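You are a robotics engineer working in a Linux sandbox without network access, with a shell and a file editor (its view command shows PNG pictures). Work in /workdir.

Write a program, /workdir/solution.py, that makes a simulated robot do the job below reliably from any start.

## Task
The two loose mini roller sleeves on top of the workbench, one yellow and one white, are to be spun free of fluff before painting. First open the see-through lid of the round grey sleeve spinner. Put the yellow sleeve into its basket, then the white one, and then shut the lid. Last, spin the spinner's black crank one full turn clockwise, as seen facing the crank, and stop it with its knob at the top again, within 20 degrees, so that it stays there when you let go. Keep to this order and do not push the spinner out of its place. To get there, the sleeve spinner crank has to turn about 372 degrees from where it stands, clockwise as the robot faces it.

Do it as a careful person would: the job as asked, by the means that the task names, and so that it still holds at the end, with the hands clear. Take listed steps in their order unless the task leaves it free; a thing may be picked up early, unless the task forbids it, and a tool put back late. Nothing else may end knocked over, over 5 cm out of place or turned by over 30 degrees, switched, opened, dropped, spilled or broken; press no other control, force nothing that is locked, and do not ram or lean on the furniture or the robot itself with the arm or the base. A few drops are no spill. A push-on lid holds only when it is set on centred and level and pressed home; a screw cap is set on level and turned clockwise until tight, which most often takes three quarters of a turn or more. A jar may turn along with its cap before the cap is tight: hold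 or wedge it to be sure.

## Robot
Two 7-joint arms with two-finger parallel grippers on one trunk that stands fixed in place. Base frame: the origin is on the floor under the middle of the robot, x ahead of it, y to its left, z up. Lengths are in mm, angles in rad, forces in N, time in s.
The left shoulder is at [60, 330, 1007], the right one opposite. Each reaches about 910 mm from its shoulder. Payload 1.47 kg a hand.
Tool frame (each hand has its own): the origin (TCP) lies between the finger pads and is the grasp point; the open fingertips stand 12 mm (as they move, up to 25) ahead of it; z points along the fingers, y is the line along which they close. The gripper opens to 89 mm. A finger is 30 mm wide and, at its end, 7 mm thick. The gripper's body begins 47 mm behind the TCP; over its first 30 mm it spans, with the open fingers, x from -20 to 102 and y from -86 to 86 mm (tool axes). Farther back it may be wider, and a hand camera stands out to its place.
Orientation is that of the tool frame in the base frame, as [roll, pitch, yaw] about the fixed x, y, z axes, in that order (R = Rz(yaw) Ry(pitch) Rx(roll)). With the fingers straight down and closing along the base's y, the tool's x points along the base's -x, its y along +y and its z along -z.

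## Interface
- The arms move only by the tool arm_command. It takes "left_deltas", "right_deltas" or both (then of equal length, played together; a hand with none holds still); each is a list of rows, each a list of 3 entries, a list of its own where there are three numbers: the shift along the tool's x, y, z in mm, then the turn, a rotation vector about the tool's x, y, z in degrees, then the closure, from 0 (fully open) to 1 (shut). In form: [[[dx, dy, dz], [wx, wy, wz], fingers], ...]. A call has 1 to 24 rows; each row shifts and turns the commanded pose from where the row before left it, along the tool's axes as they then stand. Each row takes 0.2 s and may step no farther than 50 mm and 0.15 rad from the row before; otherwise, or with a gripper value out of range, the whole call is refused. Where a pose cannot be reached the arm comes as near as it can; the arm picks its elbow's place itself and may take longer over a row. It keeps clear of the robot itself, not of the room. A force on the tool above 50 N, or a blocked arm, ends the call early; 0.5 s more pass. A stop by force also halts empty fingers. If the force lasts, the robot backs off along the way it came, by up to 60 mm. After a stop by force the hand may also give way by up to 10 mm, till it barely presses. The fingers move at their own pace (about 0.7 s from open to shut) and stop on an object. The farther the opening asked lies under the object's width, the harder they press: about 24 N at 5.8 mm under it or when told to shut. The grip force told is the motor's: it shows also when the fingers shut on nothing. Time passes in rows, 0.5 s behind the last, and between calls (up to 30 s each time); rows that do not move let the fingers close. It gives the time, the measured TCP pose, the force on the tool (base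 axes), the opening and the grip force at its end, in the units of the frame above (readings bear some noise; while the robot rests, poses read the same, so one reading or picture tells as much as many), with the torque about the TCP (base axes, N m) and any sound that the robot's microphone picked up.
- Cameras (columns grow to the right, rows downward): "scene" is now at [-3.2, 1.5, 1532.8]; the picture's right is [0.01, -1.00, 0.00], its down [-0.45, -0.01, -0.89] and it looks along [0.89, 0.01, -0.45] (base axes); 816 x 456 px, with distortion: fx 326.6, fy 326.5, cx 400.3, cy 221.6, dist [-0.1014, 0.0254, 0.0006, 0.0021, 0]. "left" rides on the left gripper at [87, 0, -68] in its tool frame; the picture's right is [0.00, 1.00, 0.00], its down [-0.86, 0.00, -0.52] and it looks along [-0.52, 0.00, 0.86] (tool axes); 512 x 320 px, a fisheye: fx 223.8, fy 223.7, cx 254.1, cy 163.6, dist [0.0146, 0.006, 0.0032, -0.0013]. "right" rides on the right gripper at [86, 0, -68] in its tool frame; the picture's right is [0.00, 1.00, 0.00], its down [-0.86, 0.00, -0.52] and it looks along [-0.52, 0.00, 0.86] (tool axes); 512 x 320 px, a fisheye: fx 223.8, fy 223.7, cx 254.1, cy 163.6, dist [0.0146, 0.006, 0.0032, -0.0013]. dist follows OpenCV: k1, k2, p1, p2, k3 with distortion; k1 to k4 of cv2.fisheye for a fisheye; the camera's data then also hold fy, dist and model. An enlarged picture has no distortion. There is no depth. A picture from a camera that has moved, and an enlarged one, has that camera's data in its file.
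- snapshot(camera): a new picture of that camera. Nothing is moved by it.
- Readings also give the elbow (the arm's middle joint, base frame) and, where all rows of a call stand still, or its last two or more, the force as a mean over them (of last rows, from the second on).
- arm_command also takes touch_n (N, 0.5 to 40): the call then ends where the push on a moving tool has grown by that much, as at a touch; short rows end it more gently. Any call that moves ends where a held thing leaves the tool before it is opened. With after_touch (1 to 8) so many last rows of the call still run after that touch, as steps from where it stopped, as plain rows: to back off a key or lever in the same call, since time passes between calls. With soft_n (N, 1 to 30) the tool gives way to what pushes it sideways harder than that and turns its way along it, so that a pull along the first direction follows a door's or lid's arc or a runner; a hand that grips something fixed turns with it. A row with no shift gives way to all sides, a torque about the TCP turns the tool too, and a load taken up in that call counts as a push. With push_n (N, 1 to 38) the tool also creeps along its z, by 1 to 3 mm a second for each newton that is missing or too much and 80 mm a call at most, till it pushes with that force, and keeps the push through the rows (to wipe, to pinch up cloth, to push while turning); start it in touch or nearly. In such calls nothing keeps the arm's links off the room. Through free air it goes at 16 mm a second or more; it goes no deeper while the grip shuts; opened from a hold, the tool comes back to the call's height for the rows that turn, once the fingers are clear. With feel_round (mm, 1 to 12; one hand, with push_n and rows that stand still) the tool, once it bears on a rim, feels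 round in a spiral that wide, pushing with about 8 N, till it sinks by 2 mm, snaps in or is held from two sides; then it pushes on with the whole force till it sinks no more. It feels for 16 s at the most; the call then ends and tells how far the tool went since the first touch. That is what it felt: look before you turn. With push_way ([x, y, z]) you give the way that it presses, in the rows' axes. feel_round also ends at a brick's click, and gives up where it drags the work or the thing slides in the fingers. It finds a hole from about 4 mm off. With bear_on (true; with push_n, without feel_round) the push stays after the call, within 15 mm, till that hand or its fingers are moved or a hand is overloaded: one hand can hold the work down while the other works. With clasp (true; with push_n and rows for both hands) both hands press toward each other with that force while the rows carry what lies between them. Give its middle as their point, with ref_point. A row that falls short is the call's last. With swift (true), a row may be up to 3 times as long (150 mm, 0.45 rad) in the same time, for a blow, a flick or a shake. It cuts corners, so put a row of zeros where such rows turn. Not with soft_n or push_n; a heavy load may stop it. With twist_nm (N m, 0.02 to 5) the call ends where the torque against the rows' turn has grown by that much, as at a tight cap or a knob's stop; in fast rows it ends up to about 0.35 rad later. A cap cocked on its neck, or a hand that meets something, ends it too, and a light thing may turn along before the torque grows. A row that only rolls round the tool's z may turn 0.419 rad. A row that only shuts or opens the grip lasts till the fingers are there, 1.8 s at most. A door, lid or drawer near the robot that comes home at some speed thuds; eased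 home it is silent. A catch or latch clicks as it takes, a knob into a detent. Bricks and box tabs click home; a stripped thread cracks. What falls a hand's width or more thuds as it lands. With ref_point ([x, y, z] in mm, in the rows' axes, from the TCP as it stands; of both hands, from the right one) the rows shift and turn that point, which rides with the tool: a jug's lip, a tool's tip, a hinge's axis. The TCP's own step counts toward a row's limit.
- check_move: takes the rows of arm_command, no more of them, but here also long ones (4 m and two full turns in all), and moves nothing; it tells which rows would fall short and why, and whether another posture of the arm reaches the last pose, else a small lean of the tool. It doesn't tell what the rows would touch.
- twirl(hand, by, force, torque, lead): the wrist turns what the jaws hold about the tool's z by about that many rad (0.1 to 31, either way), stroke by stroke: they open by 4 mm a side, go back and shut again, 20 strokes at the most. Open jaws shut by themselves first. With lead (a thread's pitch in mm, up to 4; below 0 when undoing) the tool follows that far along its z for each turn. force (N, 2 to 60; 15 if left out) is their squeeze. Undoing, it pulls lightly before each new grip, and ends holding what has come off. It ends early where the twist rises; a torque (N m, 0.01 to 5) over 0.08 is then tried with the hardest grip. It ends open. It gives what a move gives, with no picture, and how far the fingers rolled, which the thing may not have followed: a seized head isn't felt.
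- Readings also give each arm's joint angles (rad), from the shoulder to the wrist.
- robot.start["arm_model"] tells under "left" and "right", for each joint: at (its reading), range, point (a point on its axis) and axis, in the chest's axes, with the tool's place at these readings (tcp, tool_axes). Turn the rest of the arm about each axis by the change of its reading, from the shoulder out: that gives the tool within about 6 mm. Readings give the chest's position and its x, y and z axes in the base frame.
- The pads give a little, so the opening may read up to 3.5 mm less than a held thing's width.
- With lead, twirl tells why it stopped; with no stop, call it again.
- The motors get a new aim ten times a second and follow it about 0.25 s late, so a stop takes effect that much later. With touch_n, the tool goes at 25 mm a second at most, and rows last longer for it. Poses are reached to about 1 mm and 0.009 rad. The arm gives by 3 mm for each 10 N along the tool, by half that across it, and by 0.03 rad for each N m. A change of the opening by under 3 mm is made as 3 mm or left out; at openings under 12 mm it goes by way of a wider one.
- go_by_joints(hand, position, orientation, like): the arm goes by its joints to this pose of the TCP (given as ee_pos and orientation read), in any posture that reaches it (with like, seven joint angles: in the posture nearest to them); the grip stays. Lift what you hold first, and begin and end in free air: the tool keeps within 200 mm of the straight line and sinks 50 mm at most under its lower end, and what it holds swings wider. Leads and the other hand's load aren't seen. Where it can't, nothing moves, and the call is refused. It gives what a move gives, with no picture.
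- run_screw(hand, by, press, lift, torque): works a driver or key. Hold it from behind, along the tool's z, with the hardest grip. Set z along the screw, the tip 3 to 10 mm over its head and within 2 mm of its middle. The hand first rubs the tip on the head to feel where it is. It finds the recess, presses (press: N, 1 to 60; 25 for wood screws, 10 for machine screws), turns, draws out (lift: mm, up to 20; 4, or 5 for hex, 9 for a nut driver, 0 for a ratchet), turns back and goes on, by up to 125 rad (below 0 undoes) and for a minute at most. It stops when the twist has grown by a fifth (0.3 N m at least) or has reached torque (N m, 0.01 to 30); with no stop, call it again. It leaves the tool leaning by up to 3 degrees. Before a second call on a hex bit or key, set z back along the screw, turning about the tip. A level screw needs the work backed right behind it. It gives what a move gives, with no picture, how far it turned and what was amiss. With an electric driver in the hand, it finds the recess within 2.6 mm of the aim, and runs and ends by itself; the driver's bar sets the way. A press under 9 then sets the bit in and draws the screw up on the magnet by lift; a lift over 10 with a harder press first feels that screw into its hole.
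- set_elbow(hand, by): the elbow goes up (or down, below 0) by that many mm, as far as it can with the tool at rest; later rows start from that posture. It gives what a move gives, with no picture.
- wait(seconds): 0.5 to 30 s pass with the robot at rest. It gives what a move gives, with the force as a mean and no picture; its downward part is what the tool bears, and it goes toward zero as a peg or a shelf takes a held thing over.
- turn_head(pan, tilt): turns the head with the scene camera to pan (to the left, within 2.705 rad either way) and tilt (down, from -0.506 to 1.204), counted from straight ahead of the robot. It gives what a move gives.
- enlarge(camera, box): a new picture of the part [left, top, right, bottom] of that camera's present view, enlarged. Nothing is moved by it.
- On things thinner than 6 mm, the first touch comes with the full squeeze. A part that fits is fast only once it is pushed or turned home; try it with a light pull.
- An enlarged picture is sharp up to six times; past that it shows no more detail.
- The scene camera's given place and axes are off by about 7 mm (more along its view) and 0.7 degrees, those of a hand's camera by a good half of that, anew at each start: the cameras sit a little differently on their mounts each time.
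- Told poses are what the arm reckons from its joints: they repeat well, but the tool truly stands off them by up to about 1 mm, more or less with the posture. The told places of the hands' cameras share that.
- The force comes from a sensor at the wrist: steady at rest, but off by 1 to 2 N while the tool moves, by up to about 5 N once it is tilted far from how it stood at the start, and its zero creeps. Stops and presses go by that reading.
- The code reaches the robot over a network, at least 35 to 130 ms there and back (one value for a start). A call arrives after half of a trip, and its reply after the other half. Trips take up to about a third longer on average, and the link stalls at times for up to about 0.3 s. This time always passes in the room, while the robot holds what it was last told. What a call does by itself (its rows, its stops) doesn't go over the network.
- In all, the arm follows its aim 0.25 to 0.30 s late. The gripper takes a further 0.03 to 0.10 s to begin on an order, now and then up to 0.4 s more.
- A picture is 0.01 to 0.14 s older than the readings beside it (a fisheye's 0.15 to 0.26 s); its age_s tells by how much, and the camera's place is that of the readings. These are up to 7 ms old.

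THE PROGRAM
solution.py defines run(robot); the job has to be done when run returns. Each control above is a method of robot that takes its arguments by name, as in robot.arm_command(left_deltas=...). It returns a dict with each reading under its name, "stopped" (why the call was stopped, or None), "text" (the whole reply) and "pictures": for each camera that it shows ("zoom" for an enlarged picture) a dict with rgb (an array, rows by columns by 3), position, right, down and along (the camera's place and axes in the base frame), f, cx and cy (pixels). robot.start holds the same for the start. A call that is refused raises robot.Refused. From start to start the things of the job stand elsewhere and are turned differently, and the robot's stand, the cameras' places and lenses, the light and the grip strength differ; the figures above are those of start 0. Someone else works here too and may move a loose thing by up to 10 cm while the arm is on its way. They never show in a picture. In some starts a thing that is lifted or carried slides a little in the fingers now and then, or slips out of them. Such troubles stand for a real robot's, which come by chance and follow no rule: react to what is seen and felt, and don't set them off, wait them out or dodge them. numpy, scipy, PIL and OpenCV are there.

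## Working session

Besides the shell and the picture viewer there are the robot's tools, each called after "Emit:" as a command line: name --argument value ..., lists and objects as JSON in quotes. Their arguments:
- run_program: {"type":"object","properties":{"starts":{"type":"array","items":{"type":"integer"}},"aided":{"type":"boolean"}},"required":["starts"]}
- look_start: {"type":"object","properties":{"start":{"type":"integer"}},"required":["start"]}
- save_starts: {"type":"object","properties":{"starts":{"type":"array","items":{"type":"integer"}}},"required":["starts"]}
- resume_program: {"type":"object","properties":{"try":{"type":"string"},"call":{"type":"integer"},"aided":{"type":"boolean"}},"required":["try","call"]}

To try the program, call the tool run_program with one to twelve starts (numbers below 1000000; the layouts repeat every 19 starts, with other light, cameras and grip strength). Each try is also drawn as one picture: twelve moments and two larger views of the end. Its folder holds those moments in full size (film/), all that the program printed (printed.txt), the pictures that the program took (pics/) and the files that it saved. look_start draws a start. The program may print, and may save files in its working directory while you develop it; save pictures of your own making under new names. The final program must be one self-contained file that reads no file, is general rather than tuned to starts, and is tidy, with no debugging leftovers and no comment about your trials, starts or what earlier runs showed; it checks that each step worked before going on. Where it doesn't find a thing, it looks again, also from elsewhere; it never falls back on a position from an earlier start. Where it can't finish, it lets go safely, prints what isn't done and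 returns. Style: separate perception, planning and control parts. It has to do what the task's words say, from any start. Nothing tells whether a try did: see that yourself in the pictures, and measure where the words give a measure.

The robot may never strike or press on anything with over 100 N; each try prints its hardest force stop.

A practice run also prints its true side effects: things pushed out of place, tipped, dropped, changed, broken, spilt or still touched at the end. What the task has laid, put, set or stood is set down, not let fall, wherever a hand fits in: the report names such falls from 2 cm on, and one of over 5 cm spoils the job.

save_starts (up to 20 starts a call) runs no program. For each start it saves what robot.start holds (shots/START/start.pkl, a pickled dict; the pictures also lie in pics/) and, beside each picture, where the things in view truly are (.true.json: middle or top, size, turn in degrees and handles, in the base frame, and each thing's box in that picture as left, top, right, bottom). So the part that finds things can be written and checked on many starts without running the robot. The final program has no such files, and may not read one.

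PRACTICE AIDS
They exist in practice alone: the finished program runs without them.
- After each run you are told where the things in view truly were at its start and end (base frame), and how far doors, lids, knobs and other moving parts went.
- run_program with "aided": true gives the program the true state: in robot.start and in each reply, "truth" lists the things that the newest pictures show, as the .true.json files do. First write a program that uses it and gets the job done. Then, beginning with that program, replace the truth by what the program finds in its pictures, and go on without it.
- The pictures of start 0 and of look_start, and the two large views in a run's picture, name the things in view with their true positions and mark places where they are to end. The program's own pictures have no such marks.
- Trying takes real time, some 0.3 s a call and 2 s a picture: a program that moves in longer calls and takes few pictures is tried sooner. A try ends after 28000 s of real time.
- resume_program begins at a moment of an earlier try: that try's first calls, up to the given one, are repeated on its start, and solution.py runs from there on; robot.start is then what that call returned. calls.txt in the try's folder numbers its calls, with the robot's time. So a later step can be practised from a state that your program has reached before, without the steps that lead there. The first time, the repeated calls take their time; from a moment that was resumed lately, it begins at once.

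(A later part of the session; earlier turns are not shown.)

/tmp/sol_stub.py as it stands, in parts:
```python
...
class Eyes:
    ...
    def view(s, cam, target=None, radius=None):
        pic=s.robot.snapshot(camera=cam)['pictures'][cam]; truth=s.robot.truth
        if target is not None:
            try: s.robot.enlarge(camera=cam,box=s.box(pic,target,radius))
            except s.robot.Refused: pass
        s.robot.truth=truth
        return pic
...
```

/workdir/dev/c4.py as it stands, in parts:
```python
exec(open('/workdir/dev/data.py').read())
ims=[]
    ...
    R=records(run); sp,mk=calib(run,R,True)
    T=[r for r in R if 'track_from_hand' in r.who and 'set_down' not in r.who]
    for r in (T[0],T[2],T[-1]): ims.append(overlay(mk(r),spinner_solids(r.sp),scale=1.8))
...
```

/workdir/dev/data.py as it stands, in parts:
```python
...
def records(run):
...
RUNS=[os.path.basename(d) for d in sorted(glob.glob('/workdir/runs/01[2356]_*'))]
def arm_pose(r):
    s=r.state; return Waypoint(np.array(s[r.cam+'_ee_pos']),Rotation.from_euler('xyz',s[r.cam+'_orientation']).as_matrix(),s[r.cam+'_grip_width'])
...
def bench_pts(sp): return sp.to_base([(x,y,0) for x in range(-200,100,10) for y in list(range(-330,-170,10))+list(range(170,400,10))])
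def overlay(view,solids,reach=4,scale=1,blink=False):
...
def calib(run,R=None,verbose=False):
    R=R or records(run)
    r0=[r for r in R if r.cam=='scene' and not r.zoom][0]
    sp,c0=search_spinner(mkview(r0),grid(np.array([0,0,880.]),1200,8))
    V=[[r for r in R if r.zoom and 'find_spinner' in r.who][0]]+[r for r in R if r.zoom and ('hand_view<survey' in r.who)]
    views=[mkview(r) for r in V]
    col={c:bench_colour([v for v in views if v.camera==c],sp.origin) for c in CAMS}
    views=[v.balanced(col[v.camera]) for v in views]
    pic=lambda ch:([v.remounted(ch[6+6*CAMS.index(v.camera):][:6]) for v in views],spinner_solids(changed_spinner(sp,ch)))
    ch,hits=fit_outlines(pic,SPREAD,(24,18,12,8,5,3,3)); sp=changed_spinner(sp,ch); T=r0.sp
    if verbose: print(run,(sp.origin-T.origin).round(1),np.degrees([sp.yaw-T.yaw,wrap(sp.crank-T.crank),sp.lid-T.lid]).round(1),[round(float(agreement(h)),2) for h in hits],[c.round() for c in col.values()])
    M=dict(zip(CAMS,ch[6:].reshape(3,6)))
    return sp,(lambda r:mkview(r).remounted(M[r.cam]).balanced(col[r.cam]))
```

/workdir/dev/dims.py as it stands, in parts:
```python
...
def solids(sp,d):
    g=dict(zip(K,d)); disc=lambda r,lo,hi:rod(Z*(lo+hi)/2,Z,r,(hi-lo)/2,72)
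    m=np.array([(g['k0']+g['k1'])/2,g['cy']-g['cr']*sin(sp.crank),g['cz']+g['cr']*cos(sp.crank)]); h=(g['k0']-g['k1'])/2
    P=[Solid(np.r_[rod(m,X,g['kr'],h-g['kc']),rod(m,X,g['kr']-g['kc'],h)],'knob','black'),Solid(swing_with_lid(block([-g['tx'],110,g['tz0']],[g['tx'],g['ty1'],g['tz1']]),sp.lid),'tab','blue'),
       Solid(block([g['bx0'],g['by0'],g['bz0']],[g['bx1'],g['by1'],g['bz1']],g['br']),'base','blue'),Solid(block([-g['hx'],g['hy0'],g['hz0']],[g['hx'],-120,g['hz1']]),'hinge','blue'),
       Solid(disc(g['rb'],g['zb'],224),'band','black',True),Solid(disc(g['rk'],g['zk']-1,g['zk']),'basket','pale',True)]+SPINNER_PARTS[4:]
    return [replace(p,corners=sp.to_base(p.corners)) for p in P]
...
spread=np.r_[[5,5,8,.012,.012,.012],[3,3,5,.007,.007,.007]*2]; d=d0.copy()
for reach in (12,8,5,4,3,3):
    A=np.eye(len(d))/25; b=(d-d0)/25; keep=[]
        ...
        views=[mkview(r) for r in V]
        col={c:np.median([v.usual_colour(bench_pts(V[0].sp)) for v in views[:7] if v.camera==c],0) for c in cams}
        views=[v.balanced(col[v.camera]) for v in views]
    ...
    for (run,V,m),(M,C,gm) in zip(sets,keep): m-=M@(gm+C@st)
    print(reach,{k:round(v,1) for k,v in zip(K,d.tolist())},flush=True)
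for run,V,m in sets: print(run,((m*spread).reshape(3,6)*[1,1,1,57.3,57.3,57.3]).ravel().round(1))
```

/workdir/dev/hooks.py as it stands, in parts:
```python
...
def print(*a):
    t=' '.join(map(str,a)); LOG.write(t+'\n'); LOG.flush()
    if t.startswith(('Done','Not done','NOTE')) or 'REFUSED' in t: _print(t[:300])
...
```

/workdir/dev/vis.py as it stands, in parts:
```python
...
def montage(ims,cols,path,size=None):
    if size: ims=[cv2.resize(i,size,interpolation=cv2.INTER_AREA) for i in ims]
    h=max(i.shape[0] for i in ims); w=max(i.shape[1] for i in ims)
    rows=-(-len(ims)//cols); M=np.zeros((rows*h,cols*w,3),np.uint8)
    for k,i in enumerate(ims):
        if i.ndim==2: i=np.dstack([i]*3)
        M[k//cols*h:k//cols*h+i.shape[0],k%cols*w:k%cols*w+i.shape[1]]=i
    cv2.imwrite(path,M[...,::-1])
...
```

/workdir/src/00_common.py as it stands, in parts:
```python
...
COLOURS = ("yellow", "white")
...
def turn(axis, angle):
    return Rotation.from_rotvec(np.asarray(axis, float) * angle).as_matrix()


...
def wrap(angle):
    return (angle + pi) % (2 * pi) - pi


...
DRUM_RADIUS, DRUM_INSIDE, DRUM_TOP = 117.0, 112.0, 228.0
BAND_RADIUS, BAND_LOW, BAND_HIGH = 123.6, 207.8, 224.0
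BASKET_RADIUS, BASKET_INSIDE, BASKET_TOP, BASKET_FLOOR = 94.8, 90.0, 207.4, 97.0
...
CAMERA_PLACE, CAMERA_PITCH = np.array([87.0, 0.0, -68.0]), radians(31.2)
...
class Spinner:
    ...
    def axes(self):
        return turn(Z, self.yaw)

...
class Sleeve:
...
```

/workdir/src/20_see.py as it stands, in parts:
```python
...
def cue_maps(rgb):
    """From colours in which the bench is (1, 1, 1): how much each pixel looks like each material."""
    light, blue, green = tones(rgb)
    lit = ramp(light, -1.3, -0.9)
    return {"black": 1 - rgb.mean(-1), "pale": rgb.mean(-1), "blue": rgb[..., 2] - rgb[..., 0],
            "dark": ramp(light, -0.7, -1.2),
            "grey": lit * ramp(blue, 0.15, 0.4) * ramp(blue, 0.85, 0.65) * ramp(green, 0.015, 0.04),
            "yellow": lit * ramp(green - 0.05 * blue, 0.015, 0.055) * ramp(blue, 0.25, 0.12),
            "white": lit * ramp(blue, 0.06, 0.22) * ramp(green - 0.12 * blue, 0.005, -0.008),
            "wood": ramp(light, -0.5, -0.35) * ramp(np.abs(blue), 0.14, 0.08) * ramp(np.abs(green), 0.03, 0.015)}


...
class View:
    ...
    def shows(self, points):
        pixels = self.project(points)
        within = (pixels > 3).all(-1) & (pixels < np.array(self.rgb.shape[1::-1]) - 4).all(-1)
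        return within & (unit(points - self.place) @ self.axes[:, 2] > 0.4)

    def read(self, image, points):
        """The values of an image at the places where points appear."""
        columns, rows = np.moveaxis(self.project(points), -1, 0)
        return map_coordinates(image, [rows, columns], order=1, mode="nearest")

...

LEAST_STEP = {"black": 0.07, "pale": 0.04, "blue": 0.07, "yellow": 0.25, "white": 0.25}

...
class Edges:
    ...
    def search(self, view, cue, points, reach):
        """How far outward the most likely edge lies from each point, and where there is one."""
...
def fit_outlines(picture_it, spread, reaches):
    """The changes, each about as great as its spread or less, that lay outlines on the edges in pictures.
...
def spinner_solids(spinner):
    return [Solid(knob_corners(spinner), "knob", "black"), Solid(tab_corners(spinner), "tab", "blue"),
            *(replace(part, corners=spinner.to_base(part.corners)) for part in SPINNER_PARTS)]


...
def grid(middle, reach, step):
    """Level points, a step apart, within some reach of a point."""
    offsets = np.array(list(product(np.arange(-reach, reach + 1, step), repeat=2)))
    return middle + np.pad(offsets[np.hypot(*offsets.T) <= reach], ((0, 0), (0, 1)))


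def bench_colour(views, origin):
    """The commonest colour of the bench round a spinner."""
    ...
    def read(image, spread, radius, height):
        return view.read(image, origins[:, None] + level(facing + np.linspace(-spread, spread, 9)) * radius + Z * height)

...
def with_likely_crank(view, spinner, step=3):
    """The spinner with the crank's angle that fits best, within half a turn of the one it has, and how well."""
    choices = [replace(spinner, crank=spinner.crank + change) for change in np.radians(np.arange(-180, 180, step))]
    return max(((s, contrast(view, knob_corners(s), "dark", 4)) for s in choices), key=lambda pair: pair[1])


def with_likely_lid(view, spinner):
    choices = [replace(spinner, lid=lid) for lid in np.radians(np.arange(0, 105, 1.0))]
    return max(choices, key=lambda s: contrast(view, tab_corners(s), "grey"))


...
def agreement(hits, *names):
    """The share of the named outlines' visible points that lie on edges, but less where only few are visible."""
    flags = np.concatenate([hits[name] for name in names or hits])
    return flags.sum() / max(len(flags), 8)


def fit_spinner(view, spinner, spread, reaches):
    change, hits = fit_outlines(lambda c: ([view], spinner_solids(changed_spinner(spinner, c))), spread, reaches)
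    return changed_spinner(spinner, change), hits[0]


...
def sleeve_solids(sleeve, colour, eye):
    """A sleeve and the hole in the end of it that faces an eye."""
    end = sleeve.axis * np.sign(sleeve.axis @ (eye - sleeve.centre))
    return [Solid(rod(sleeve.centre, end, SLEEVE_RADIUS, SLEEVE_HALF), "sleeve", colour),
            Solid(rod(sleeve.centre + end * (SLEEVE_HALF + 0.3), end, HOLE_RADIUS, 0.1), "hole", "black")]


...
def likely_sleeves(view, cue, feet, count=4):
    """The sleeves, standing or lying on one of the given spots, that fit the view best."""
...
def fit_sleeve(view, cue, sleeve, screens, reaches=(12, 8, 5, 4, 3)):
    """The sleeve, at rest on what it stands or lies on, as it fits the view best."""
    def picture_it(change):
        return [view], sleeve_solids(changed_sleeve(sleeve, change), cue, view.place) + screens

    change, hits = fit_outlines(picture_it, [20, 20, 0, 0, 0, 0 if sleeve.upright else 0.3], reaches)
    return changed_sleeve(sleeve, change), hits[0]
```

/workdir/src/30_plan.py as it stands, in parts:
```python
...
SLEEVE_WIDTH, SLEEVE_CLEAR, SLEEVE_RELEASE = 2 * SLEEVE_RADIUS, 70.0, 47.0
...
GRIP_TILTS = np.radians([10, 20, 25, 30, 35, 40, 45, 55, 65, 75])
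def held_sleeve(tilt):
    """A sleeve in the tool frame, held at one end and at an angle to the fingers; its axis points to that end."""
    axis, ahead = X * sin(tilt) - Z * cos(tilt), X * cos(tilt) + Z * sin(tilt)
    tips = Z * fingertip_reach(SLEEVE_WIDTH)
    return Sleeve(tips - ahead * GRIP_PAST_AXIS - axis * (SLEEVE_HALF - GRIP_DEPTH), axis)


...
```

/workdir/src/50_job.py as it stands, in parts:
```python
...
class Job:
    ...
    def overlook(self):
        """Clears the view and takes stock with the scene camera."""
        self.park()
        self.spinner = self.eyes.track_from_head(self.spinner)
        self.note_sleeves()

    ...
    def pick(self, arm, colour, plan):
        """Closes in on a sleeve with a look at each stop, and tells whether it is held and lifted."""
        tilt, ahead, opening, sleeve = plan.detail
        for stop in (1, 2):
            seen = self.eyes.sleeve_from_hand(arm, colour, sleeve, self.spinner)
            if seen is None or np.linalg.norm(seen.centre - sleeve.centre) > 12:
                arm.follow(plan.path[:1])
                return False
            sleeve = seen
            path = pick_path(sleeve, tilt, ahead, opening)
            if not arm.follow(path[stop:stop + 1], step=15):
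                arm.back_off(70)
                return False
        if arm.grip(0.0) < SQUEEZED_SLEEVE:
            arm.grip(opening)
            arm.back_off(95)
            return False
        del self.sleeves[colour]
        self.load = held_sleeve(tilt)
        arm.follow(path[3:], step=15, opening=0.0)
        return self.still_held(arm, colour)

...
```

View /workdir/pics/m.png

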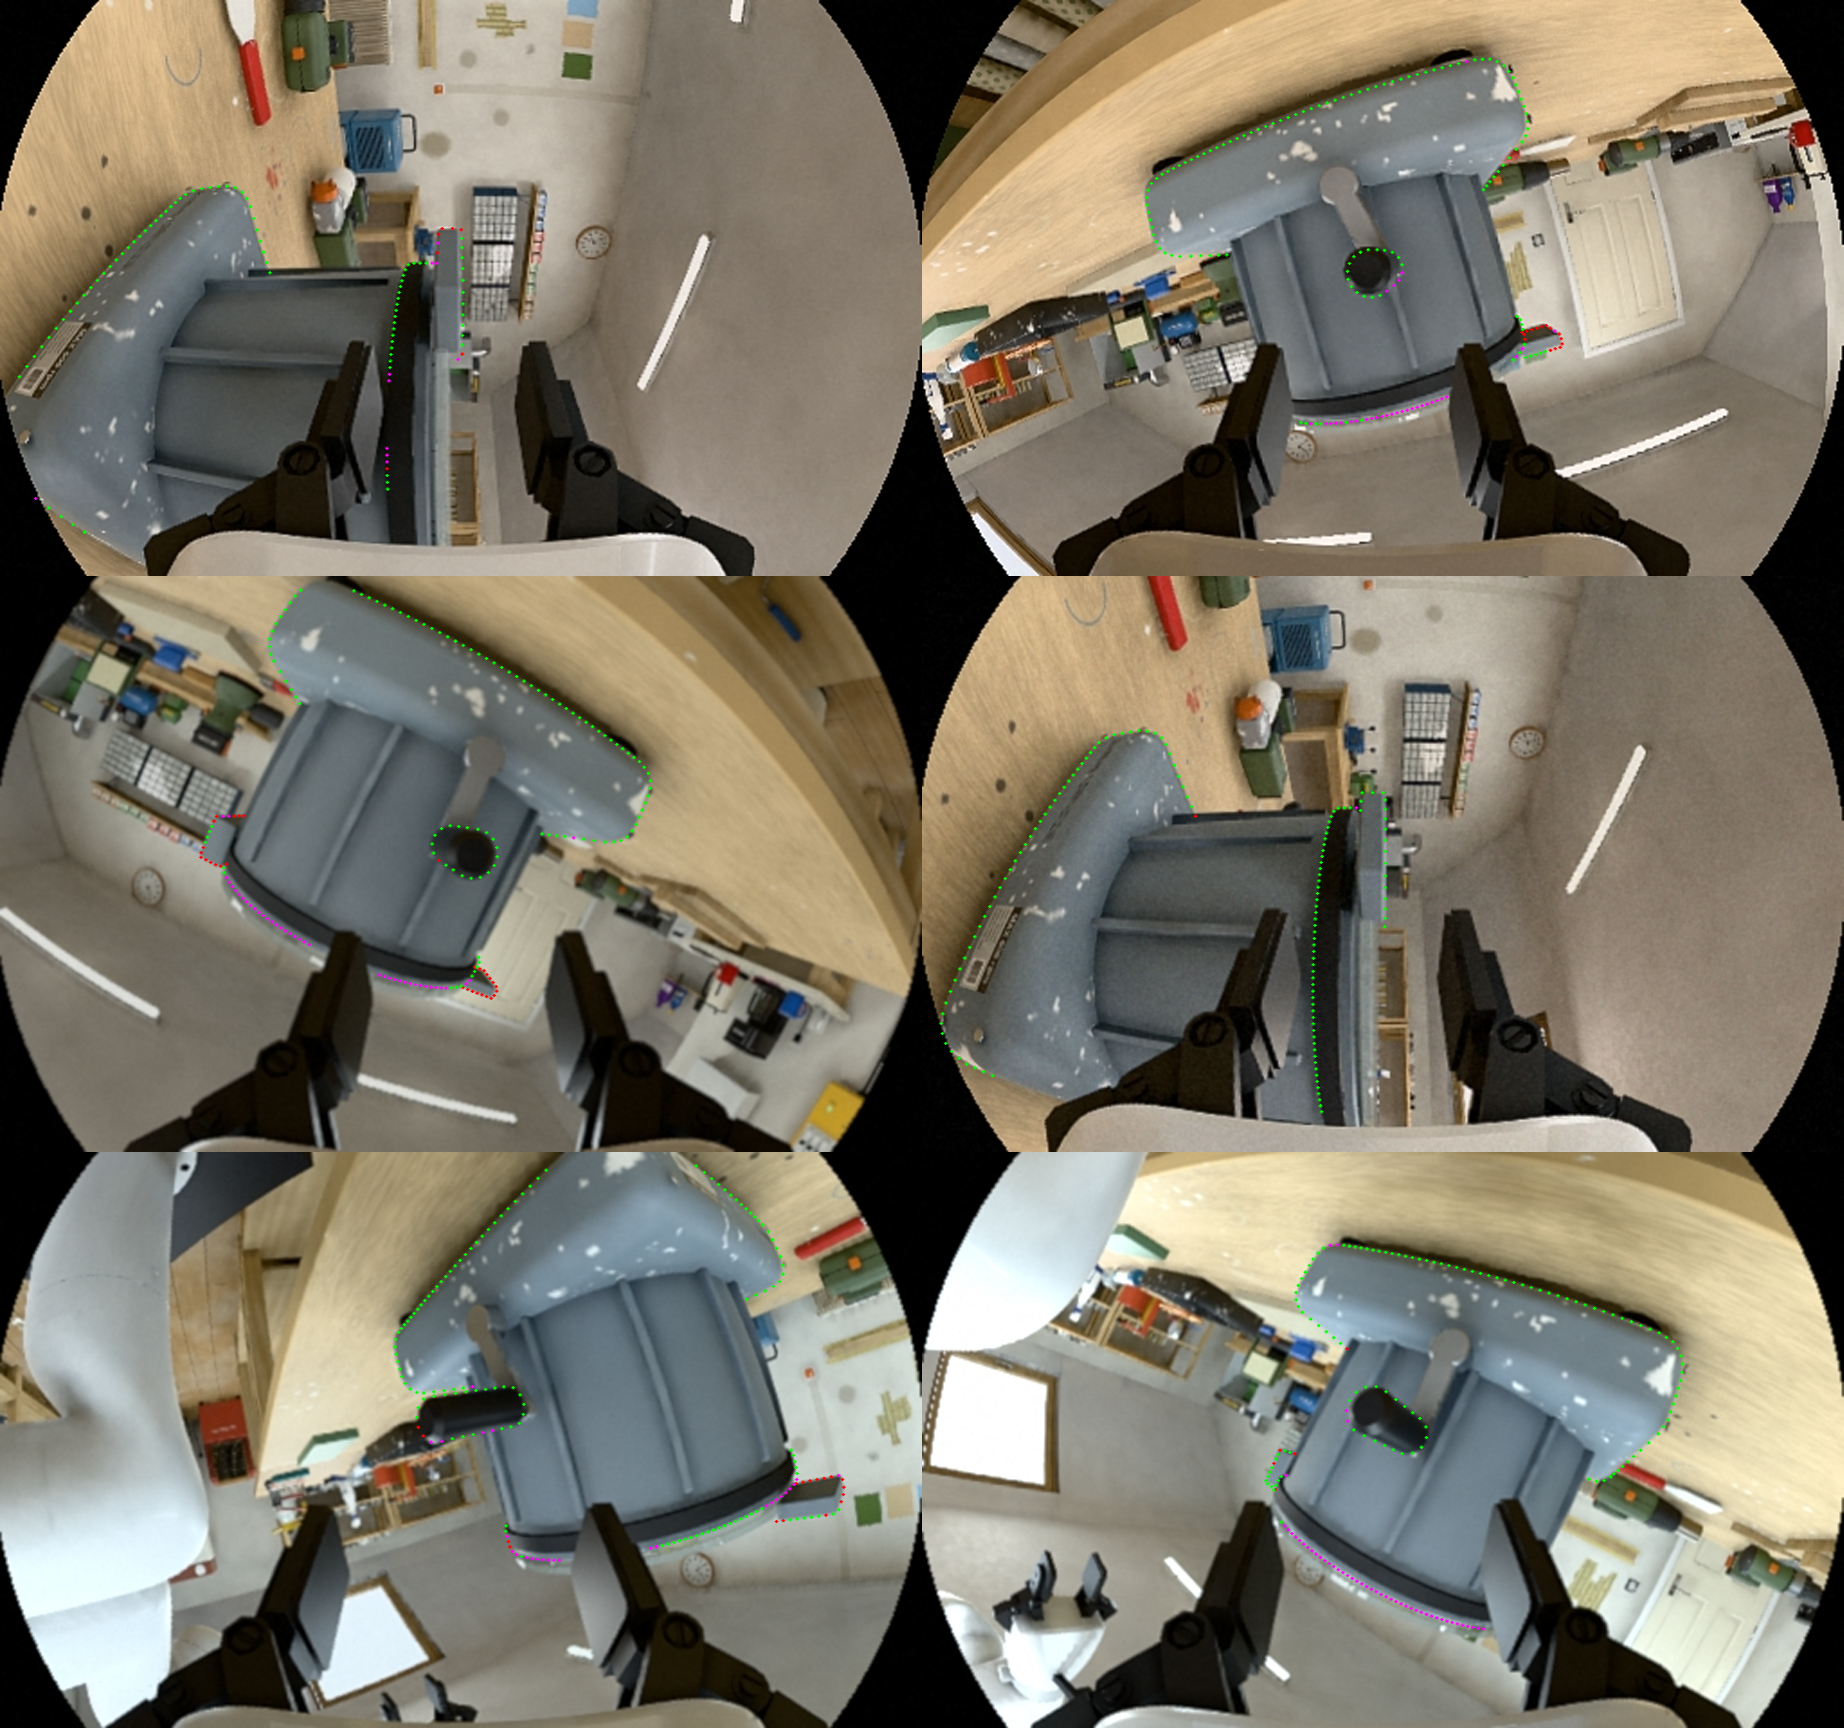

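```bash
cd /workdir && sed -i 's/@ self.axes\[:, 2\] > 0.4)/@ self.axes[:, 2] > 0.46)/' src/20_see.py && python3 - <<'E'
p='/workdir/dev/dims.py'; s=open(p).read()
a=s.index('D=dict'); b=s.index('\nK=list')
s=s[:a]+"D={'bx0': -130.0, 'bx1': 129.9, 'by0': -139.7, 'by1': 149.9, 'bz0': 6.7, 'bz1': 75.4, 'br': 21.1, 'hx': 39.3, 'hy0': -139.5, 'hz0': 191.0, 'hz1': 227.3, 'rb': 123.6, 'zb': 207.8,'zt':220, 'rk': 94.8, 'zk': 207.4, 'tx': 24.0, 'ty1': 154.5, 'tz0': 229.3, 'tz1': 240.7, 'k0': -144.6, 'k1': -199.9, 'kr': 10.6, 'kc': 3.1, 'cr': 54.6, 'cy': 20.2, 'cz': 75.5}"+s[b:]
s=s.replace("g['zb'],224)","g['zb'],g['zt'])").replace("np.median([v.usual_colour(bench_pts(V[0].sp)) for v in views[:7] if v.camera==c],0)","bench_colour([v for v in views[:7] if v.camera==c],V[0].sp.origin)").replace("(12,8,5,4,3,3)","(12,8,5,3,3)")
s=s.replace("    print(reach,","    if reach==3: print(reach,").replace("for run,V,m in sets: print(run,","for run,V,m in []: print(run,")
open(p,'w').write(s)
E
python3 dev/dims.py
```

```text
['012_start0', '012_start18', '013_start1', '013_start3', '015_start4', '015_start6', '016_start11', '016_start13', '016_start9']
3 {'bx0': -130.0, 'bx1': 129.9, 'by0': -139.6, 'by1': 149.8, 'bz0': 6.5, 'bz1': 75.6, 'br': 21.3, 'hx': 39.3, 'hy0': -139.4, 'hz0': 190.9, 'hz1': 227.2, 'rb': 123.6, 'zb': 207.8, 'zt': 220.1, 'rk': 94.7, 'zk': 207.3, 'tx': 23.9, 'ty1': 154.3, 'tz0': 229.3, 'tz1': 240.7, 'k0': -144.5, 'k1': -199.7, 'kr': 10.6, 'kc': 3.1, 'cr': 54.6, 'cy': 20.2, 'cz': 75.5}
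3 {'bx0': -130.0, 'bx1': 129.9, 'by0': -139.6, 'by1': 149.8, 'bz0': 6.5, 'bz1': 75.5, 'br': 21.3, 'hx': 39.3, 'hy0': -139.4, 'hz0': 190.9, 'hz1': 227.2, 'rb': 123.5, 'zb': 207.8, 'zt': 220.1, 'rk': 94.7, 'zk': 207.3, 'tx': 24.0, 'ty1': 154.3, 'tz0': 229.3, 'tz1': 240.7, 'k0': -144.5, 'k1': -199.7, 'kr': 10.6, 'kc': 3.1, 'cr': 54.6, 'cy': 20.2, 'cz': 75.5}
```

```bash
cd /workdir && sed -i 's/123.6, 207.8, 224.0/123.6, 207.8, 220.1/' src/00_common.py && cat > dev/c3.py <<'E'
exec(open('/workdir/dev/data.py').read())
from collections import defaultdict
S=defaultdict(list)
for run in RUNS:
    R=records(run)
    if not any('hand_view<survey' in r.who for r in R): continue
    sp,mk=calib(run,R); T=R[0].sp
    err=lambda s,T,h:np.r_[s.origin-T.origin,np.degrees([s.yaw-T.yaw,wrap(s.crank-T.crank),s.lid-T.lid]),h]
    S['calib'].append(err(sp,T,1))
    for r in R:
        T=r.sp
        if 'track_from_hand' in r.who:
            v=mk(r); s0=replace(sp,crank=T.crank+.1*('stroke' in r.who),lid=T.lid+.02*('lid' in r.who))
            s,h=fit_spinner(v,s0,[5,5,3,.03,.15*('stroke' in r.who),.03*('lid' in r.who)],(10,7,4,3))
            S[r.who.split('<')[3]].append(err(s,T,agreement(h)))
        elif 'track_from_head' in r.who and r.zoom:
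            v=mk(r); s0=with_likely_lid(v,with_likely_crank(v,sp)[0])
            s,h=fit_spinner(v,s0,[5,5,3,.03,.15,.03],(7,4,3)); S['head'].append(err(s,T,agreement(h)))
for k,v in S.items():
    v=np.array(v); print(k,len(v),'\n mean',v.mean(0),'\n sd  ',v.std(0),'\n max ',np.abs(v).max(0),'min agr',v[:,6].min())
E
python3 dev/c3.py
```

```text
calib 20 
 mean [-0.14 -0.12  0.21 -0.02  0.02  0.02  1.  ] 
 sd   [0.63 0.84 0.41 0.08 0.09 0.02 0.  ] 
 max  [1.29 1.67 1.03 0.19 0.18 0.07 1.  ] min agr 1.0
head 220 
 mean [ 0.07 -0.04  0.27 -0.02 -0.05  0.06  0.98] 
 sd   [0.69 0.97 0.54 0.15 0.25 0.08 0.02] 
 max  [1.46 2.14 1.5  0.4  0.97 0.27 1.  ] min agr 0.9178571428571428
carry_lid 39 
 mean [-0.02  0.27 -0.22  0.05  0.    0.2   0.9 ] 
 sd   [1.15 1.43 0.95 0.23 0.   0.65 0.07] 
 max  [2.76 4.31 3.44 0.49 0.   3.97 0.98] min agr 0.7228915662650602
set_down 41 
 mean [ 0.19  0.21  0.94 -0.02  0.    0.    0.97] 
 sd   [0.8  0.92 0.71 0.15 0.   0.   0.03] 
 max  [2.18 2.73 2.09 0.42 0.   0.   1.  ] min agr 0.8992805755395683
stroke 83 
 mean [-0.18 -0.31 -0.16 -0.02  0.51  0.    0.91] 
 sd   [0.82 1.6  0.97 0.14 1.7  0.   0.06] 
 max  [2.48 6.89 3.54 0.41 9.93 0.   0.98] min agr 0.765625
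```

```bash
cd /workdir && cat > dev/c5.py <<'E'
exec(open('/workdir/dev/data.py').read())
from collections import defaultdict
S=defaultdict(list); ims=[]
for run in RUNS:
    R=records(run)
    if not any('hand_view<survey' in r.who for r in R): continue
    sp,mk=calib(run,R)
    r=[r for r in R if r.cam=='scene' and not r.zoom][0]; v=mk(r); z=mk([r for r in R if r.zoom and 'find_spinner' in r.who][1])
    feet=grid(sp.origin,700,6); feet=feet[np.linalg.norm(feet-sp.origin,axis=1)>140]
    screens=[replace(s,cue=None) for s in spinner_solids(sp)]
    line=run
    for colour,c in zip(COLOURS,r.sl):
        t=time.time(); C=likely_sleeves(v,colour,feet); t=time.time()-t
        line+=f'\n  {colour} {t:.1f}s'
        for s in C:
            f,h=fit_sleeve(z if z.shows(s.centre) else v,colour,s,screens)
            line+=f" | {'U' if s.upright else 'L'} {np.linalg.norm(s.centre-c):.0f}>{np.linalg.norm(f.centre-c):.1f} {agreement(h,'sleeve'):.2f} {agreement(h,'hole'):.2f}"
    print(line)
    for r in R:
        if 'sleeve_from_hand' in r.who and r.zoom:
            p=arm_pose(r); i=int(np.argmin([np.linalg.norm(c-p.place) for c in r.sl])); v=mk(r)
            for d in ([6,-5,0],[-4,7,0]):
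                f,h=fit_sleeve(v,COLOURS[i],Sleeve(r.sl[i]+d,Z),screens); S['hand'].append(np.r_[f.centre-r.sl[i],agreement(h,'sleeve'),agreement(h,'hole')])
                if min(S['hand'][-1][3:])<.6 or np.abs(S['hand'][-1][:2]).max()>3: print('   ',r.n,S['hand'][-1]); ims.append(overlay(v,sleeve_solids(f,COLOURS[i],v.place)))
for k,v in S.items():
    v=np.array(v); print(k,len(v),'\n mean',v.mean(0),'\n sd  ',v.std(0),'\n max ',np.abs(v).max(0),'min',v.min(0))
if ims: montage(ims[:12],4,'pics/m.png',(450,450))
E
python3 dev/c5.py
```

```text
012_start0
  yellow 0.1s | U 4>2.8 1.00 1.00 | L 54>55.1 0.82 0.73 | L 88>76.4 0.60 0.58 | L 468>465.7 0.81 1.00
  white 0.2s | L 307>303.9 0.78 0.00 | U 15>2.5 0.90 1.00 | L 59>48.8 0.78 0.09 | L 93>100.4 0.50 0.33
012_start13
  yellow 0.1s | U 6>2.2 1.00 1.00 | L 59>64.4 0.86 0.00 | L 35>34.6 0.58 0.67 | L 96>66.2 0.86 0.00
  white 0.2s | U 1>2.1 0.87 1.00 | L 50>51.7 0.53 0.60 | L 461>459.0 0.78 0.09 | L 594>584.3 0.42 1.00
012_start18
  yellow 0.2s | U 9>2.7 1.00 1.00 | L 53>46.6 0.83 0.00 | L 33>35.4 0.54 0.91 | L 89>73.3 0.60 0.18
  white 0.2s | U 4>2.3 0.87 1.00 | L 55>48.4 0.65 0.09 | L 464>462.3 0.80 0.00 | L 854>865.6 0.53 0.00
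012_start2
  yellow 0.2s | U 5>4.5 1.00 1.00 | L 54>57.0 0.76 0.55 | L 94>93.9 0.48 0.73 | L 32>34.3 0.59 0.83
  white 0.2s | U 8>3.3 0.84 1.00 | L 52>48.5 0.84 0.92 | L 155>155.1 0.67 0.00 | L 292>294.9 0.38 1.00
013_start1
  yellow 0.1s | U 3>1.9 1.00 1.00 | L 55>48.6 0.84 0.00 | L 87>69.3 0.86 0.75 | L 33>33.7 0.55 0.83
  white 0.2s | U 4>1.6 0.89 1.00 | L 51>48.3 0.63 0.18 | L 450>447.6 0.59 0.09 | L 783>780.6 0.59 0.00
013_start10
  yellow 0.2s | U 6>4.7 1.00 1.00 | L 49>51.0 0.78 0.27 | U 293>298.2 0.28 0.73 | L 80>74.5 0.59 0.58
  white 0.2s | U 8>4.9 0.85 1.00 | L 44>46.2 0.83 0.27 | L 403>401.9 0.81 0.00 | U 661>664.4 0.45 0.45
013_start13
  yellow 0.1s | U 7>2.4 1.00 1.00 | L 56>48.9 0.86 0.00 | L 92>66.7 0.86 0.00 | L 333>342.6 0.72 1.00
  white 0.2s | U 1>1.6 0.87 1.00 | L 51>52.7 0.53 0.60 | L 462>460.0 0.78 0.00 | L 595>584.5 0.42 1.00
013_start14
  yellow 0.1s | U 8>2.5 0.96 1.00 | L 50>51.0 0.91 0.36 | L 481>488.8 0.60 1.00 | L 84>77.5 0.50 0.67
  white 0.2s | L 47>49.9 0.98 0.00 | U 9>1.5 0.78 1.00 | U 648>641.7 0.33 1.00 | L 163>166.1 0.61 0.00
013_start3
  yellow 0.2s | U 1>3.7 0.95 1.00 | L 49>46.4 0.89 0.27 | U 144>148.8 0.46 0.58 | L 32>33.6 0.57 0.73
  white 0.2s | U 4>2.3 0.90 1.00 | L 179>178.5 0.83 0.00 | L 64>64.5 0.65 0.55 | L 99>77.1 0.70 0.42
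013_start7
  yellow 0.1s | U 4>3.5 0.96 1.00 | L 45>47.7 0.98 0.00 | L 79>89.6 0.46 0.82 | U 38>4.4 0.81 0.00
  white 0.2s | U 6>3.3 0.85 1.00 | L 345>341.1 0.72 0.67 | L 60>48.2 0.78 0.00 | L 736>737.8 0.62 0.00
015_start13
  yellow 0.1s | U 7>1.6 1.00 1.00 | L 61>65.1 0.86 0.00 | L 35>35.2 0.56 0.64 | L 97>66.9 0.86 0.00
  white 0.2s | U 1>1.4 0.89 1.00 | L 51>52.7 0.53 0.80 | L 462>459.6 0.78 0.00 | L 595>584.9 0.42 1.00
015_start4
  yellow 0.1s | U 1>0.2 0.96 1.00 | L 54>49.5 0.72 0.18 | L 88>90.3 0.47 0.45 | U 39>0.4 0.98 1.00
  white 0.2s | U 7>1.1 0.88 1.00 | L 279>276.3 0.81 0.00 | L 62>50.4 0.71 0.09 | L 413>405.5 0.47 1.00
015_start5
  yellow 0.1s | U 1>4.8 0.94 1.00 | L 50>44.3 0.96 0.18 | L 553>562.5 0.59 1.00 | L 31>34.9 0.52 0.90
  white 0.2s | U 3>3.2 0.86 1.00 | L 203>205.0 0.78 0.00 | L 56>48.0 0.76 0.00 | L 89>83.7 0.43 0.36
015_start6
  yellow 0.2s | U 3>1.6 0.98 1.00 | L 58>46.5 0.84 0.00 | L 34>33.6 0.57 0.58 | L 92>65.8 0.82 0.00
  white 0.2s | U 11>2.5 0.88 1.00 | L 53>48.9 0.74 0.09 | L 296>291.6 0.59 0.00 | L 643>644.9 0.67 0.00
015_start8
  yellow 0.2s | U 7>2.0 1.00 1.00 | L 51>48.0 0.77 0.09 | L 86>83.5 0.37 0.91 | L 32>36.8 0.51 1.00
  white 0.2s | U 11>1.2 0.84 1.00 | L 294>292.5 0.75 0.40 | L 57>51.1 0.76 0.09 | L 90>86.8 0.52 0.64
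016_start11
  yellow 0.1s | U 6>2.5 0.94 1.00 | L 54>59.1 0.80 0.00 | L 88>71.1 0.67 0.58 | L 32>34.6 0.57 0.83
  white 0.2s | U 2>1.0 0.88 1.00 | L 167>164.6 0.76 0.00 | L 73>74.8 0.72 0.25 | L 42>49.6 0.81 0.08
016_start12
  yellow 0.2s | U 1>1.0 1.00 1.00 | L 54>47.5 0.84 0.00 | L 87>70.5 0.88 0.17 | L 32>33.9 0.57 1.00
  white 0.2s | U 3>1.7 0.85 1.00 | L 275>272.9 0.83 0.00 | L 57>53.7 0.72 0.45 | U 492>506.8 0.46 1.00
016_start13
  yellow 0.1s | U 11>2.2 1.00 1.00 | L 60>64.8 0.86 0.00 | L 35>35.2 0.58 0.58 | L 97>66.8 0.86 0.00
  white 0.2s | U 1>1.8 0.89 1.00 | L 51>52.4 0.55 0.70 | L 462>459.2 0.74 0.00 | L 594>584.2 0.42 1.00
016_start15
  yellow 0.2s | U 3>2.5 0.96 1.00 | L 47>46.7 0.82 0.00 | L 587>598.0 0.67 0.91 | U 140>145.6 0.32 0.67
  white 0.2s | U 5>1.9 0.72 1.00 | L 164>164.5 0.59 0.40 | L 52>49.6 0.80 0.17 | L 326>320.8 0.42 0.00
016_start9
  yellow 0.2s | U 6>3.3 0.98 1.00 | L 57>47.1 0.76 0.45 | U 349>347.5 0.48 0.75 | L 34>36.6 0.54 0.82
  white 0.2s | U 3>3.5 0.86 1.00 | L 349>349.8 0.79 0.09 | L 67>72.1 0.74 0.09 | L 104>112.9 0.33 0.73
hand 164 
 mean [-0.03 -0.17  0.    0.97  1.  ] 
 sd   [0.81 1.   0.   0.06 0.  ] 
 max  [2.15 2.26 0.   1.   1.  ] min [-2.15 -1.99  0.    0.64  1.  ]
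```

```bash
cd /workdir && python3 - <<'E'
p='/workdir/src/20_see.py'; s=open(p).read()
s=s.replace('''"pale": rgb.mean(-1), "blue"''','''"hole": 1 - rgb.mean(-1), "pale": rgb.mean(-1), "blue"''')
s=s.replace('''{"black": 0.07, "pale"''','''{"black": 0.07, "hole": 0.2, "pale"''')
s=s.replace('''HOLE_RADIUS, 0.1), "hole", "black")]''','''HOLE_RADIUS, 0.1), "hole", "hole")]''')
s+='''

BULGE = 1.1
def fit_load(view, colour, load, hand):
    """A held sleeve, in the tool frame, as it fits the view. The fingers squash it, and it may slide between them."""
    def slid(change):
        swing = turn(Y, change[2])
        return Sleeve(swing @ load.centre + X * change[0] + Z * change[1], swing @ load.axis)

    def picture_it(change):
        sleeve = slid(change)
        ahead = np.cross(Y, sleeve.axis)
        squash = np.diag([1, hand.opening / SLEEVE_WIDTH, 1]) + (BULGE - 1) * np.outer(ahead, ahead)
        return [view], [replace(solid, corners=hand.place + (sleeve.centre + (solid.corners - sleeve.centre) @ squash) @ hand.axes.T)
                        for solid in sleeve_solids(sleeve, colour, CAMERA_PLACE)]

    change, hits = fit_outlines(picture_it, [4, 4, 0.1], (10, 7, 5, 3))
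    global PI; PI = picture_it(change)[1]
    return slid(change), hits[0]
'''
open(p,'w').write(s)
E
grep -h LOAD runs/015_start4/log.txt runs/016_start9/log.txt; cat > dev/c6.py <<'E'
exec(open('/workdir/dev/data.py').read())
import re
D=[]
for run in RUNS:
    if not os.path.exists(f'runs/{run}/log.txt'): continue
    R=records(run); sp,mk=calib(run,R)
    L=[l for l in open(f'runs/{run}/log.txt') if l.startswith('LOAD')]; H=[r for r in R if 'load_in_hand' in r.who and r.zoom]
    assert len(L)==len(H)
    for l,r in zip(L,H):
        c=np.array(re.search(r'expected \[(.*?)\]',l).group(1).split(),float); tilt=min(GRIP_TILTS,key=lambda t:np.linalg.norm(held_sleeve(t).centre-c))
        p=arm_pose(r); i=int(np.argmin([np.linalg.norm(c-p.place) for c in r.sl])); t=min(r.seen,key=lambda t:np.linalg.norm(t['centre']-p.place))
        D.append((run,r,mk(r),COLOURS[i],held_sleeve(tilt),p,p.axes.T@(t['centre']-p.place),t['tilt'],tilt))
ims=[]
for BULGE in (1.0,1.1,1.2):
    E=[];E0=[]
    for k,(run,r,v,col,load,p,c,tt,tilt) in enumerate(D):
        f,h=fit_load(v,col,load,p); ti=lambda f:np.degrees(np.arccos((p.axes@f.axis)[2]))
        E.append(np.r_[f.centre-c,ti(f)-tt,agreement(h,'sleeve'),agreement(h,'hole')]); E0.append(np.r_[load.centre-c,ti(load)-tt])
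        if BULGE==1.1 and k%5==0: ims.append(overlay(v,PI)[130:450,130:390])
    E=np.array(E); print(BULGE,E.mean(0),E.std(0),np.abs(E).max(0))
E0=np.array(E0); print('nominal',E0.mean(0),E0.std(0),np.abs(E0).max(0))
montage(ims,6,'pics/m.png')
E
python3 dev/c6.py
```

```text
LOAD expected [-13.89   0.    39.59] true [-13.67   0.55  40.2 ] tilt 1 expected 0
LOAD expected [-13.89   0.    39.59] true [-14.03   1.1   40.52] tilt 14 expected 14
LOAD expected [-13.89   0.    39.59] true [-14.09   1.17  39.71] tilt 4 expected 4
LOAD expected [-12.48   0.    40.74] true [-12.41   0.83  41.14] tilt 0 expected 0
LOAD expected [-12.48   0.    40.74] true [-17.41   1.57  43.68] tilt 24 expected 30
LOAD expected [-12.48   0.    40.74] true [-20.21   1.24  47.01] tilt 6 expected 0
LOAD expected [-15.2    0.    38.32] true [-15.71  -0.66  39.89] tilt 1 expected 0
LOAD expected [-15.2    0.    38.32] true [-14.96   0.03  39.21] tilt 14 expected 14
LOAD expected [-15.2    0.    38.32] true [-15.3   -0.11  38.89] tilt 3 expected 4
LOAD expected [-13.89   0.    39.59] true [-14.11  -0.15  40.85] tilt 0 expected 0
LOAD expected [-13.89   0.    39.59] true [-14.13  -0.37  41.2 ] tilt 10 expected 10
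LOAD expected [-13.89   0.    39.59] true [-14.53  -0.02  40.79] tilt 0 expected 0
1.0 [ 0.96  0.13 -0.18  0.48  0.8   0.94] [1.66 0.67 1.62 1.6  0.2  0.17] [8.53 1.57 6.3  4.89 1.   1.  ]
1.1 [0.27 0.13 0.02 0.63 0.74 0.89] [2.22 0.67 2.16 1.8  0.19 0.27] [11.1   1.57  7.13  5.75  1.    1.  ]
1.2 [-0.24  0.13  0.05  0.44  0.59  0.85] [1.87 0.67 2.28 2.16 0.19 0.29] [6.36 1.57 8.02 5.91 0.93 1.  ]
nominal [ 0.25  0.13 -0.99 -0.2 ] [1.27 0.67 0.86 1.21] [7.73 1.57 6.27 6.02]
```

View /workdir/pics/m.png

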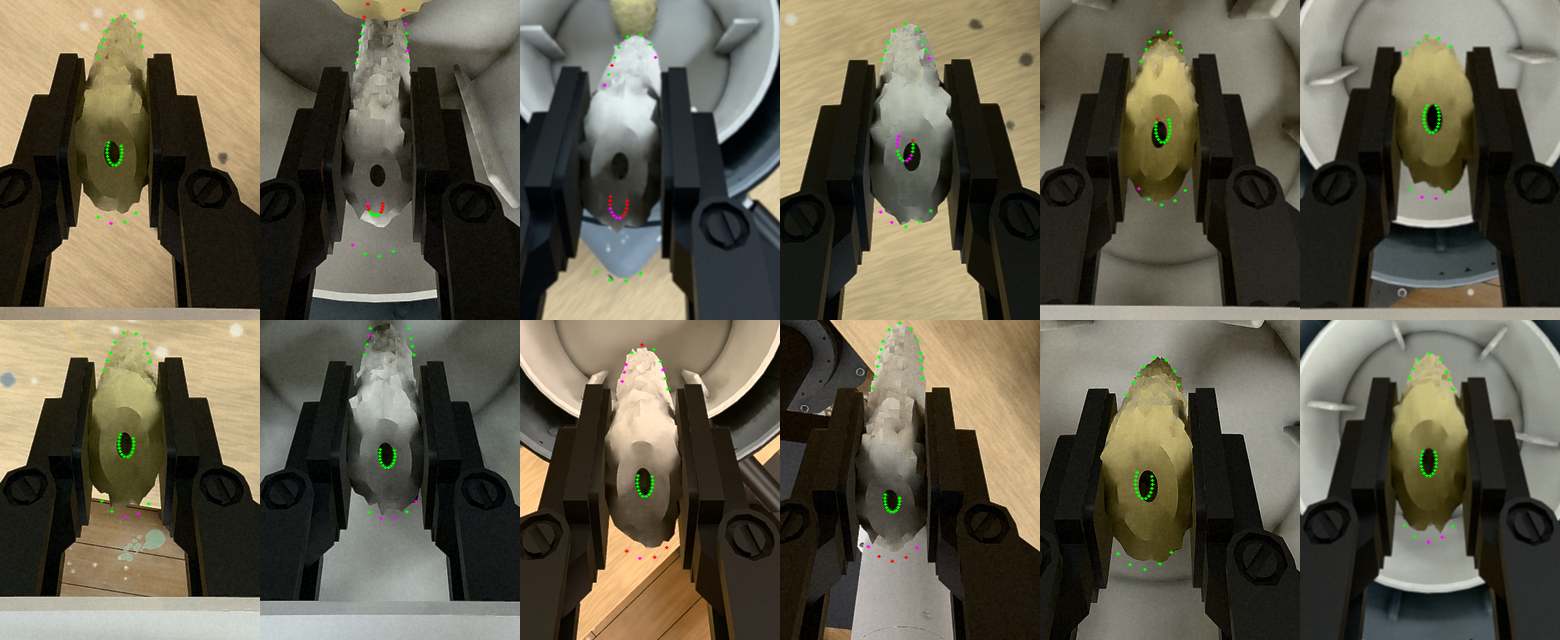

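```bash
cd /workdir && python3 - <<'E'
p='/workdir/src/20_see.py'; s=open(p).read()
s=s[:s.index('BULGE = 1.1')]+'''def fit_load(view, colour, load, hand):
    """A held sleeve, in the tool frame, as it fits the view. The fingers squash it, and it may slide between them."""
    def slid(change):
        swing = turn(Y, change[3])
        return Sleeve(swing @ load.centre + change[:3], swing @ load.axis)

    def picture_it(change):
        squash = np.array([1, hand.opening / SLEEVE_WIDTH, 1])
        return [view], [replace(solid, corners=hand.place + (solid.corners * squash) @ hand.axes.T)
                        for solid in sleeve_solids(slid(change), colour, CAMERA_PLACE)]

    fits = [fit_outlines(lambda change: picture_it(change + first), [4, 2, 4, 0.1], (7, 5, 3)) + (first,)
            for first in np.outer(np.radians([0, -12, 12]), [0, 0, 0, 1])]
    change, hits, first = max(fits, key=lambda fit: agreement(fit[1][0]))
    return slid(change + first), hits[0]
'''
open(p,'w').write(s)
p='/workdir/dev/c6.py'; s=open(p).read()
s=s[:s.index('ims=[]')]+'''
for off in (0,10,-10):
    E=[]
    for k,(run,r,v,col,load,p,c,tt,tilt) in enumerate(D):
        sw=turn(Y,radians(off)); load=Sleeve(sw@load.centre+load.axis*abs(off)*.6,sw@load.axis)
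        f,h=fit_load(v,col,load,p); ti=lambda f:np.degrees(np.arccos((p.axes@f.axis)[2]))
        E.append(np.r_[f.centre-c,ti(f)-tt,agreement(h,'sleeve'),agreement(h,'hole')])
    E=np.array(E); g=(E[:,4]>.7)&(E[:,5]>.8); print(off,len(E),g.sum(),E[g].mean(0),E[g].std(0),np.abs(E[g]).max(0))
'''
open(p,'w').write(s)
E
python3 dev/c6.py
```

```text
0 60 40 [ 0.25  0.33 -0.29  0.25  0.93  1.  ] [1.92 1.07 1.53 2.61 0.09 0.02] [7.22 2.48 5.97 9.64 1.   1.  ]
10 60 39 [ 3.92  0.4  -3.49  0.29  0.91  1.  ] [0.75 1.04 0.8  1.19 0.09 0.02] [5.86 2.43 4.94 2.4  1.   1.  ]
-10 60 35 [ 2.47  0.33 -4.21  1.36  0.92  1.  ] [2.53 1.02 1.93 4.02 0.08 0.02] [4.81 2.16 8.97 9.91 1.   1.  ]
```

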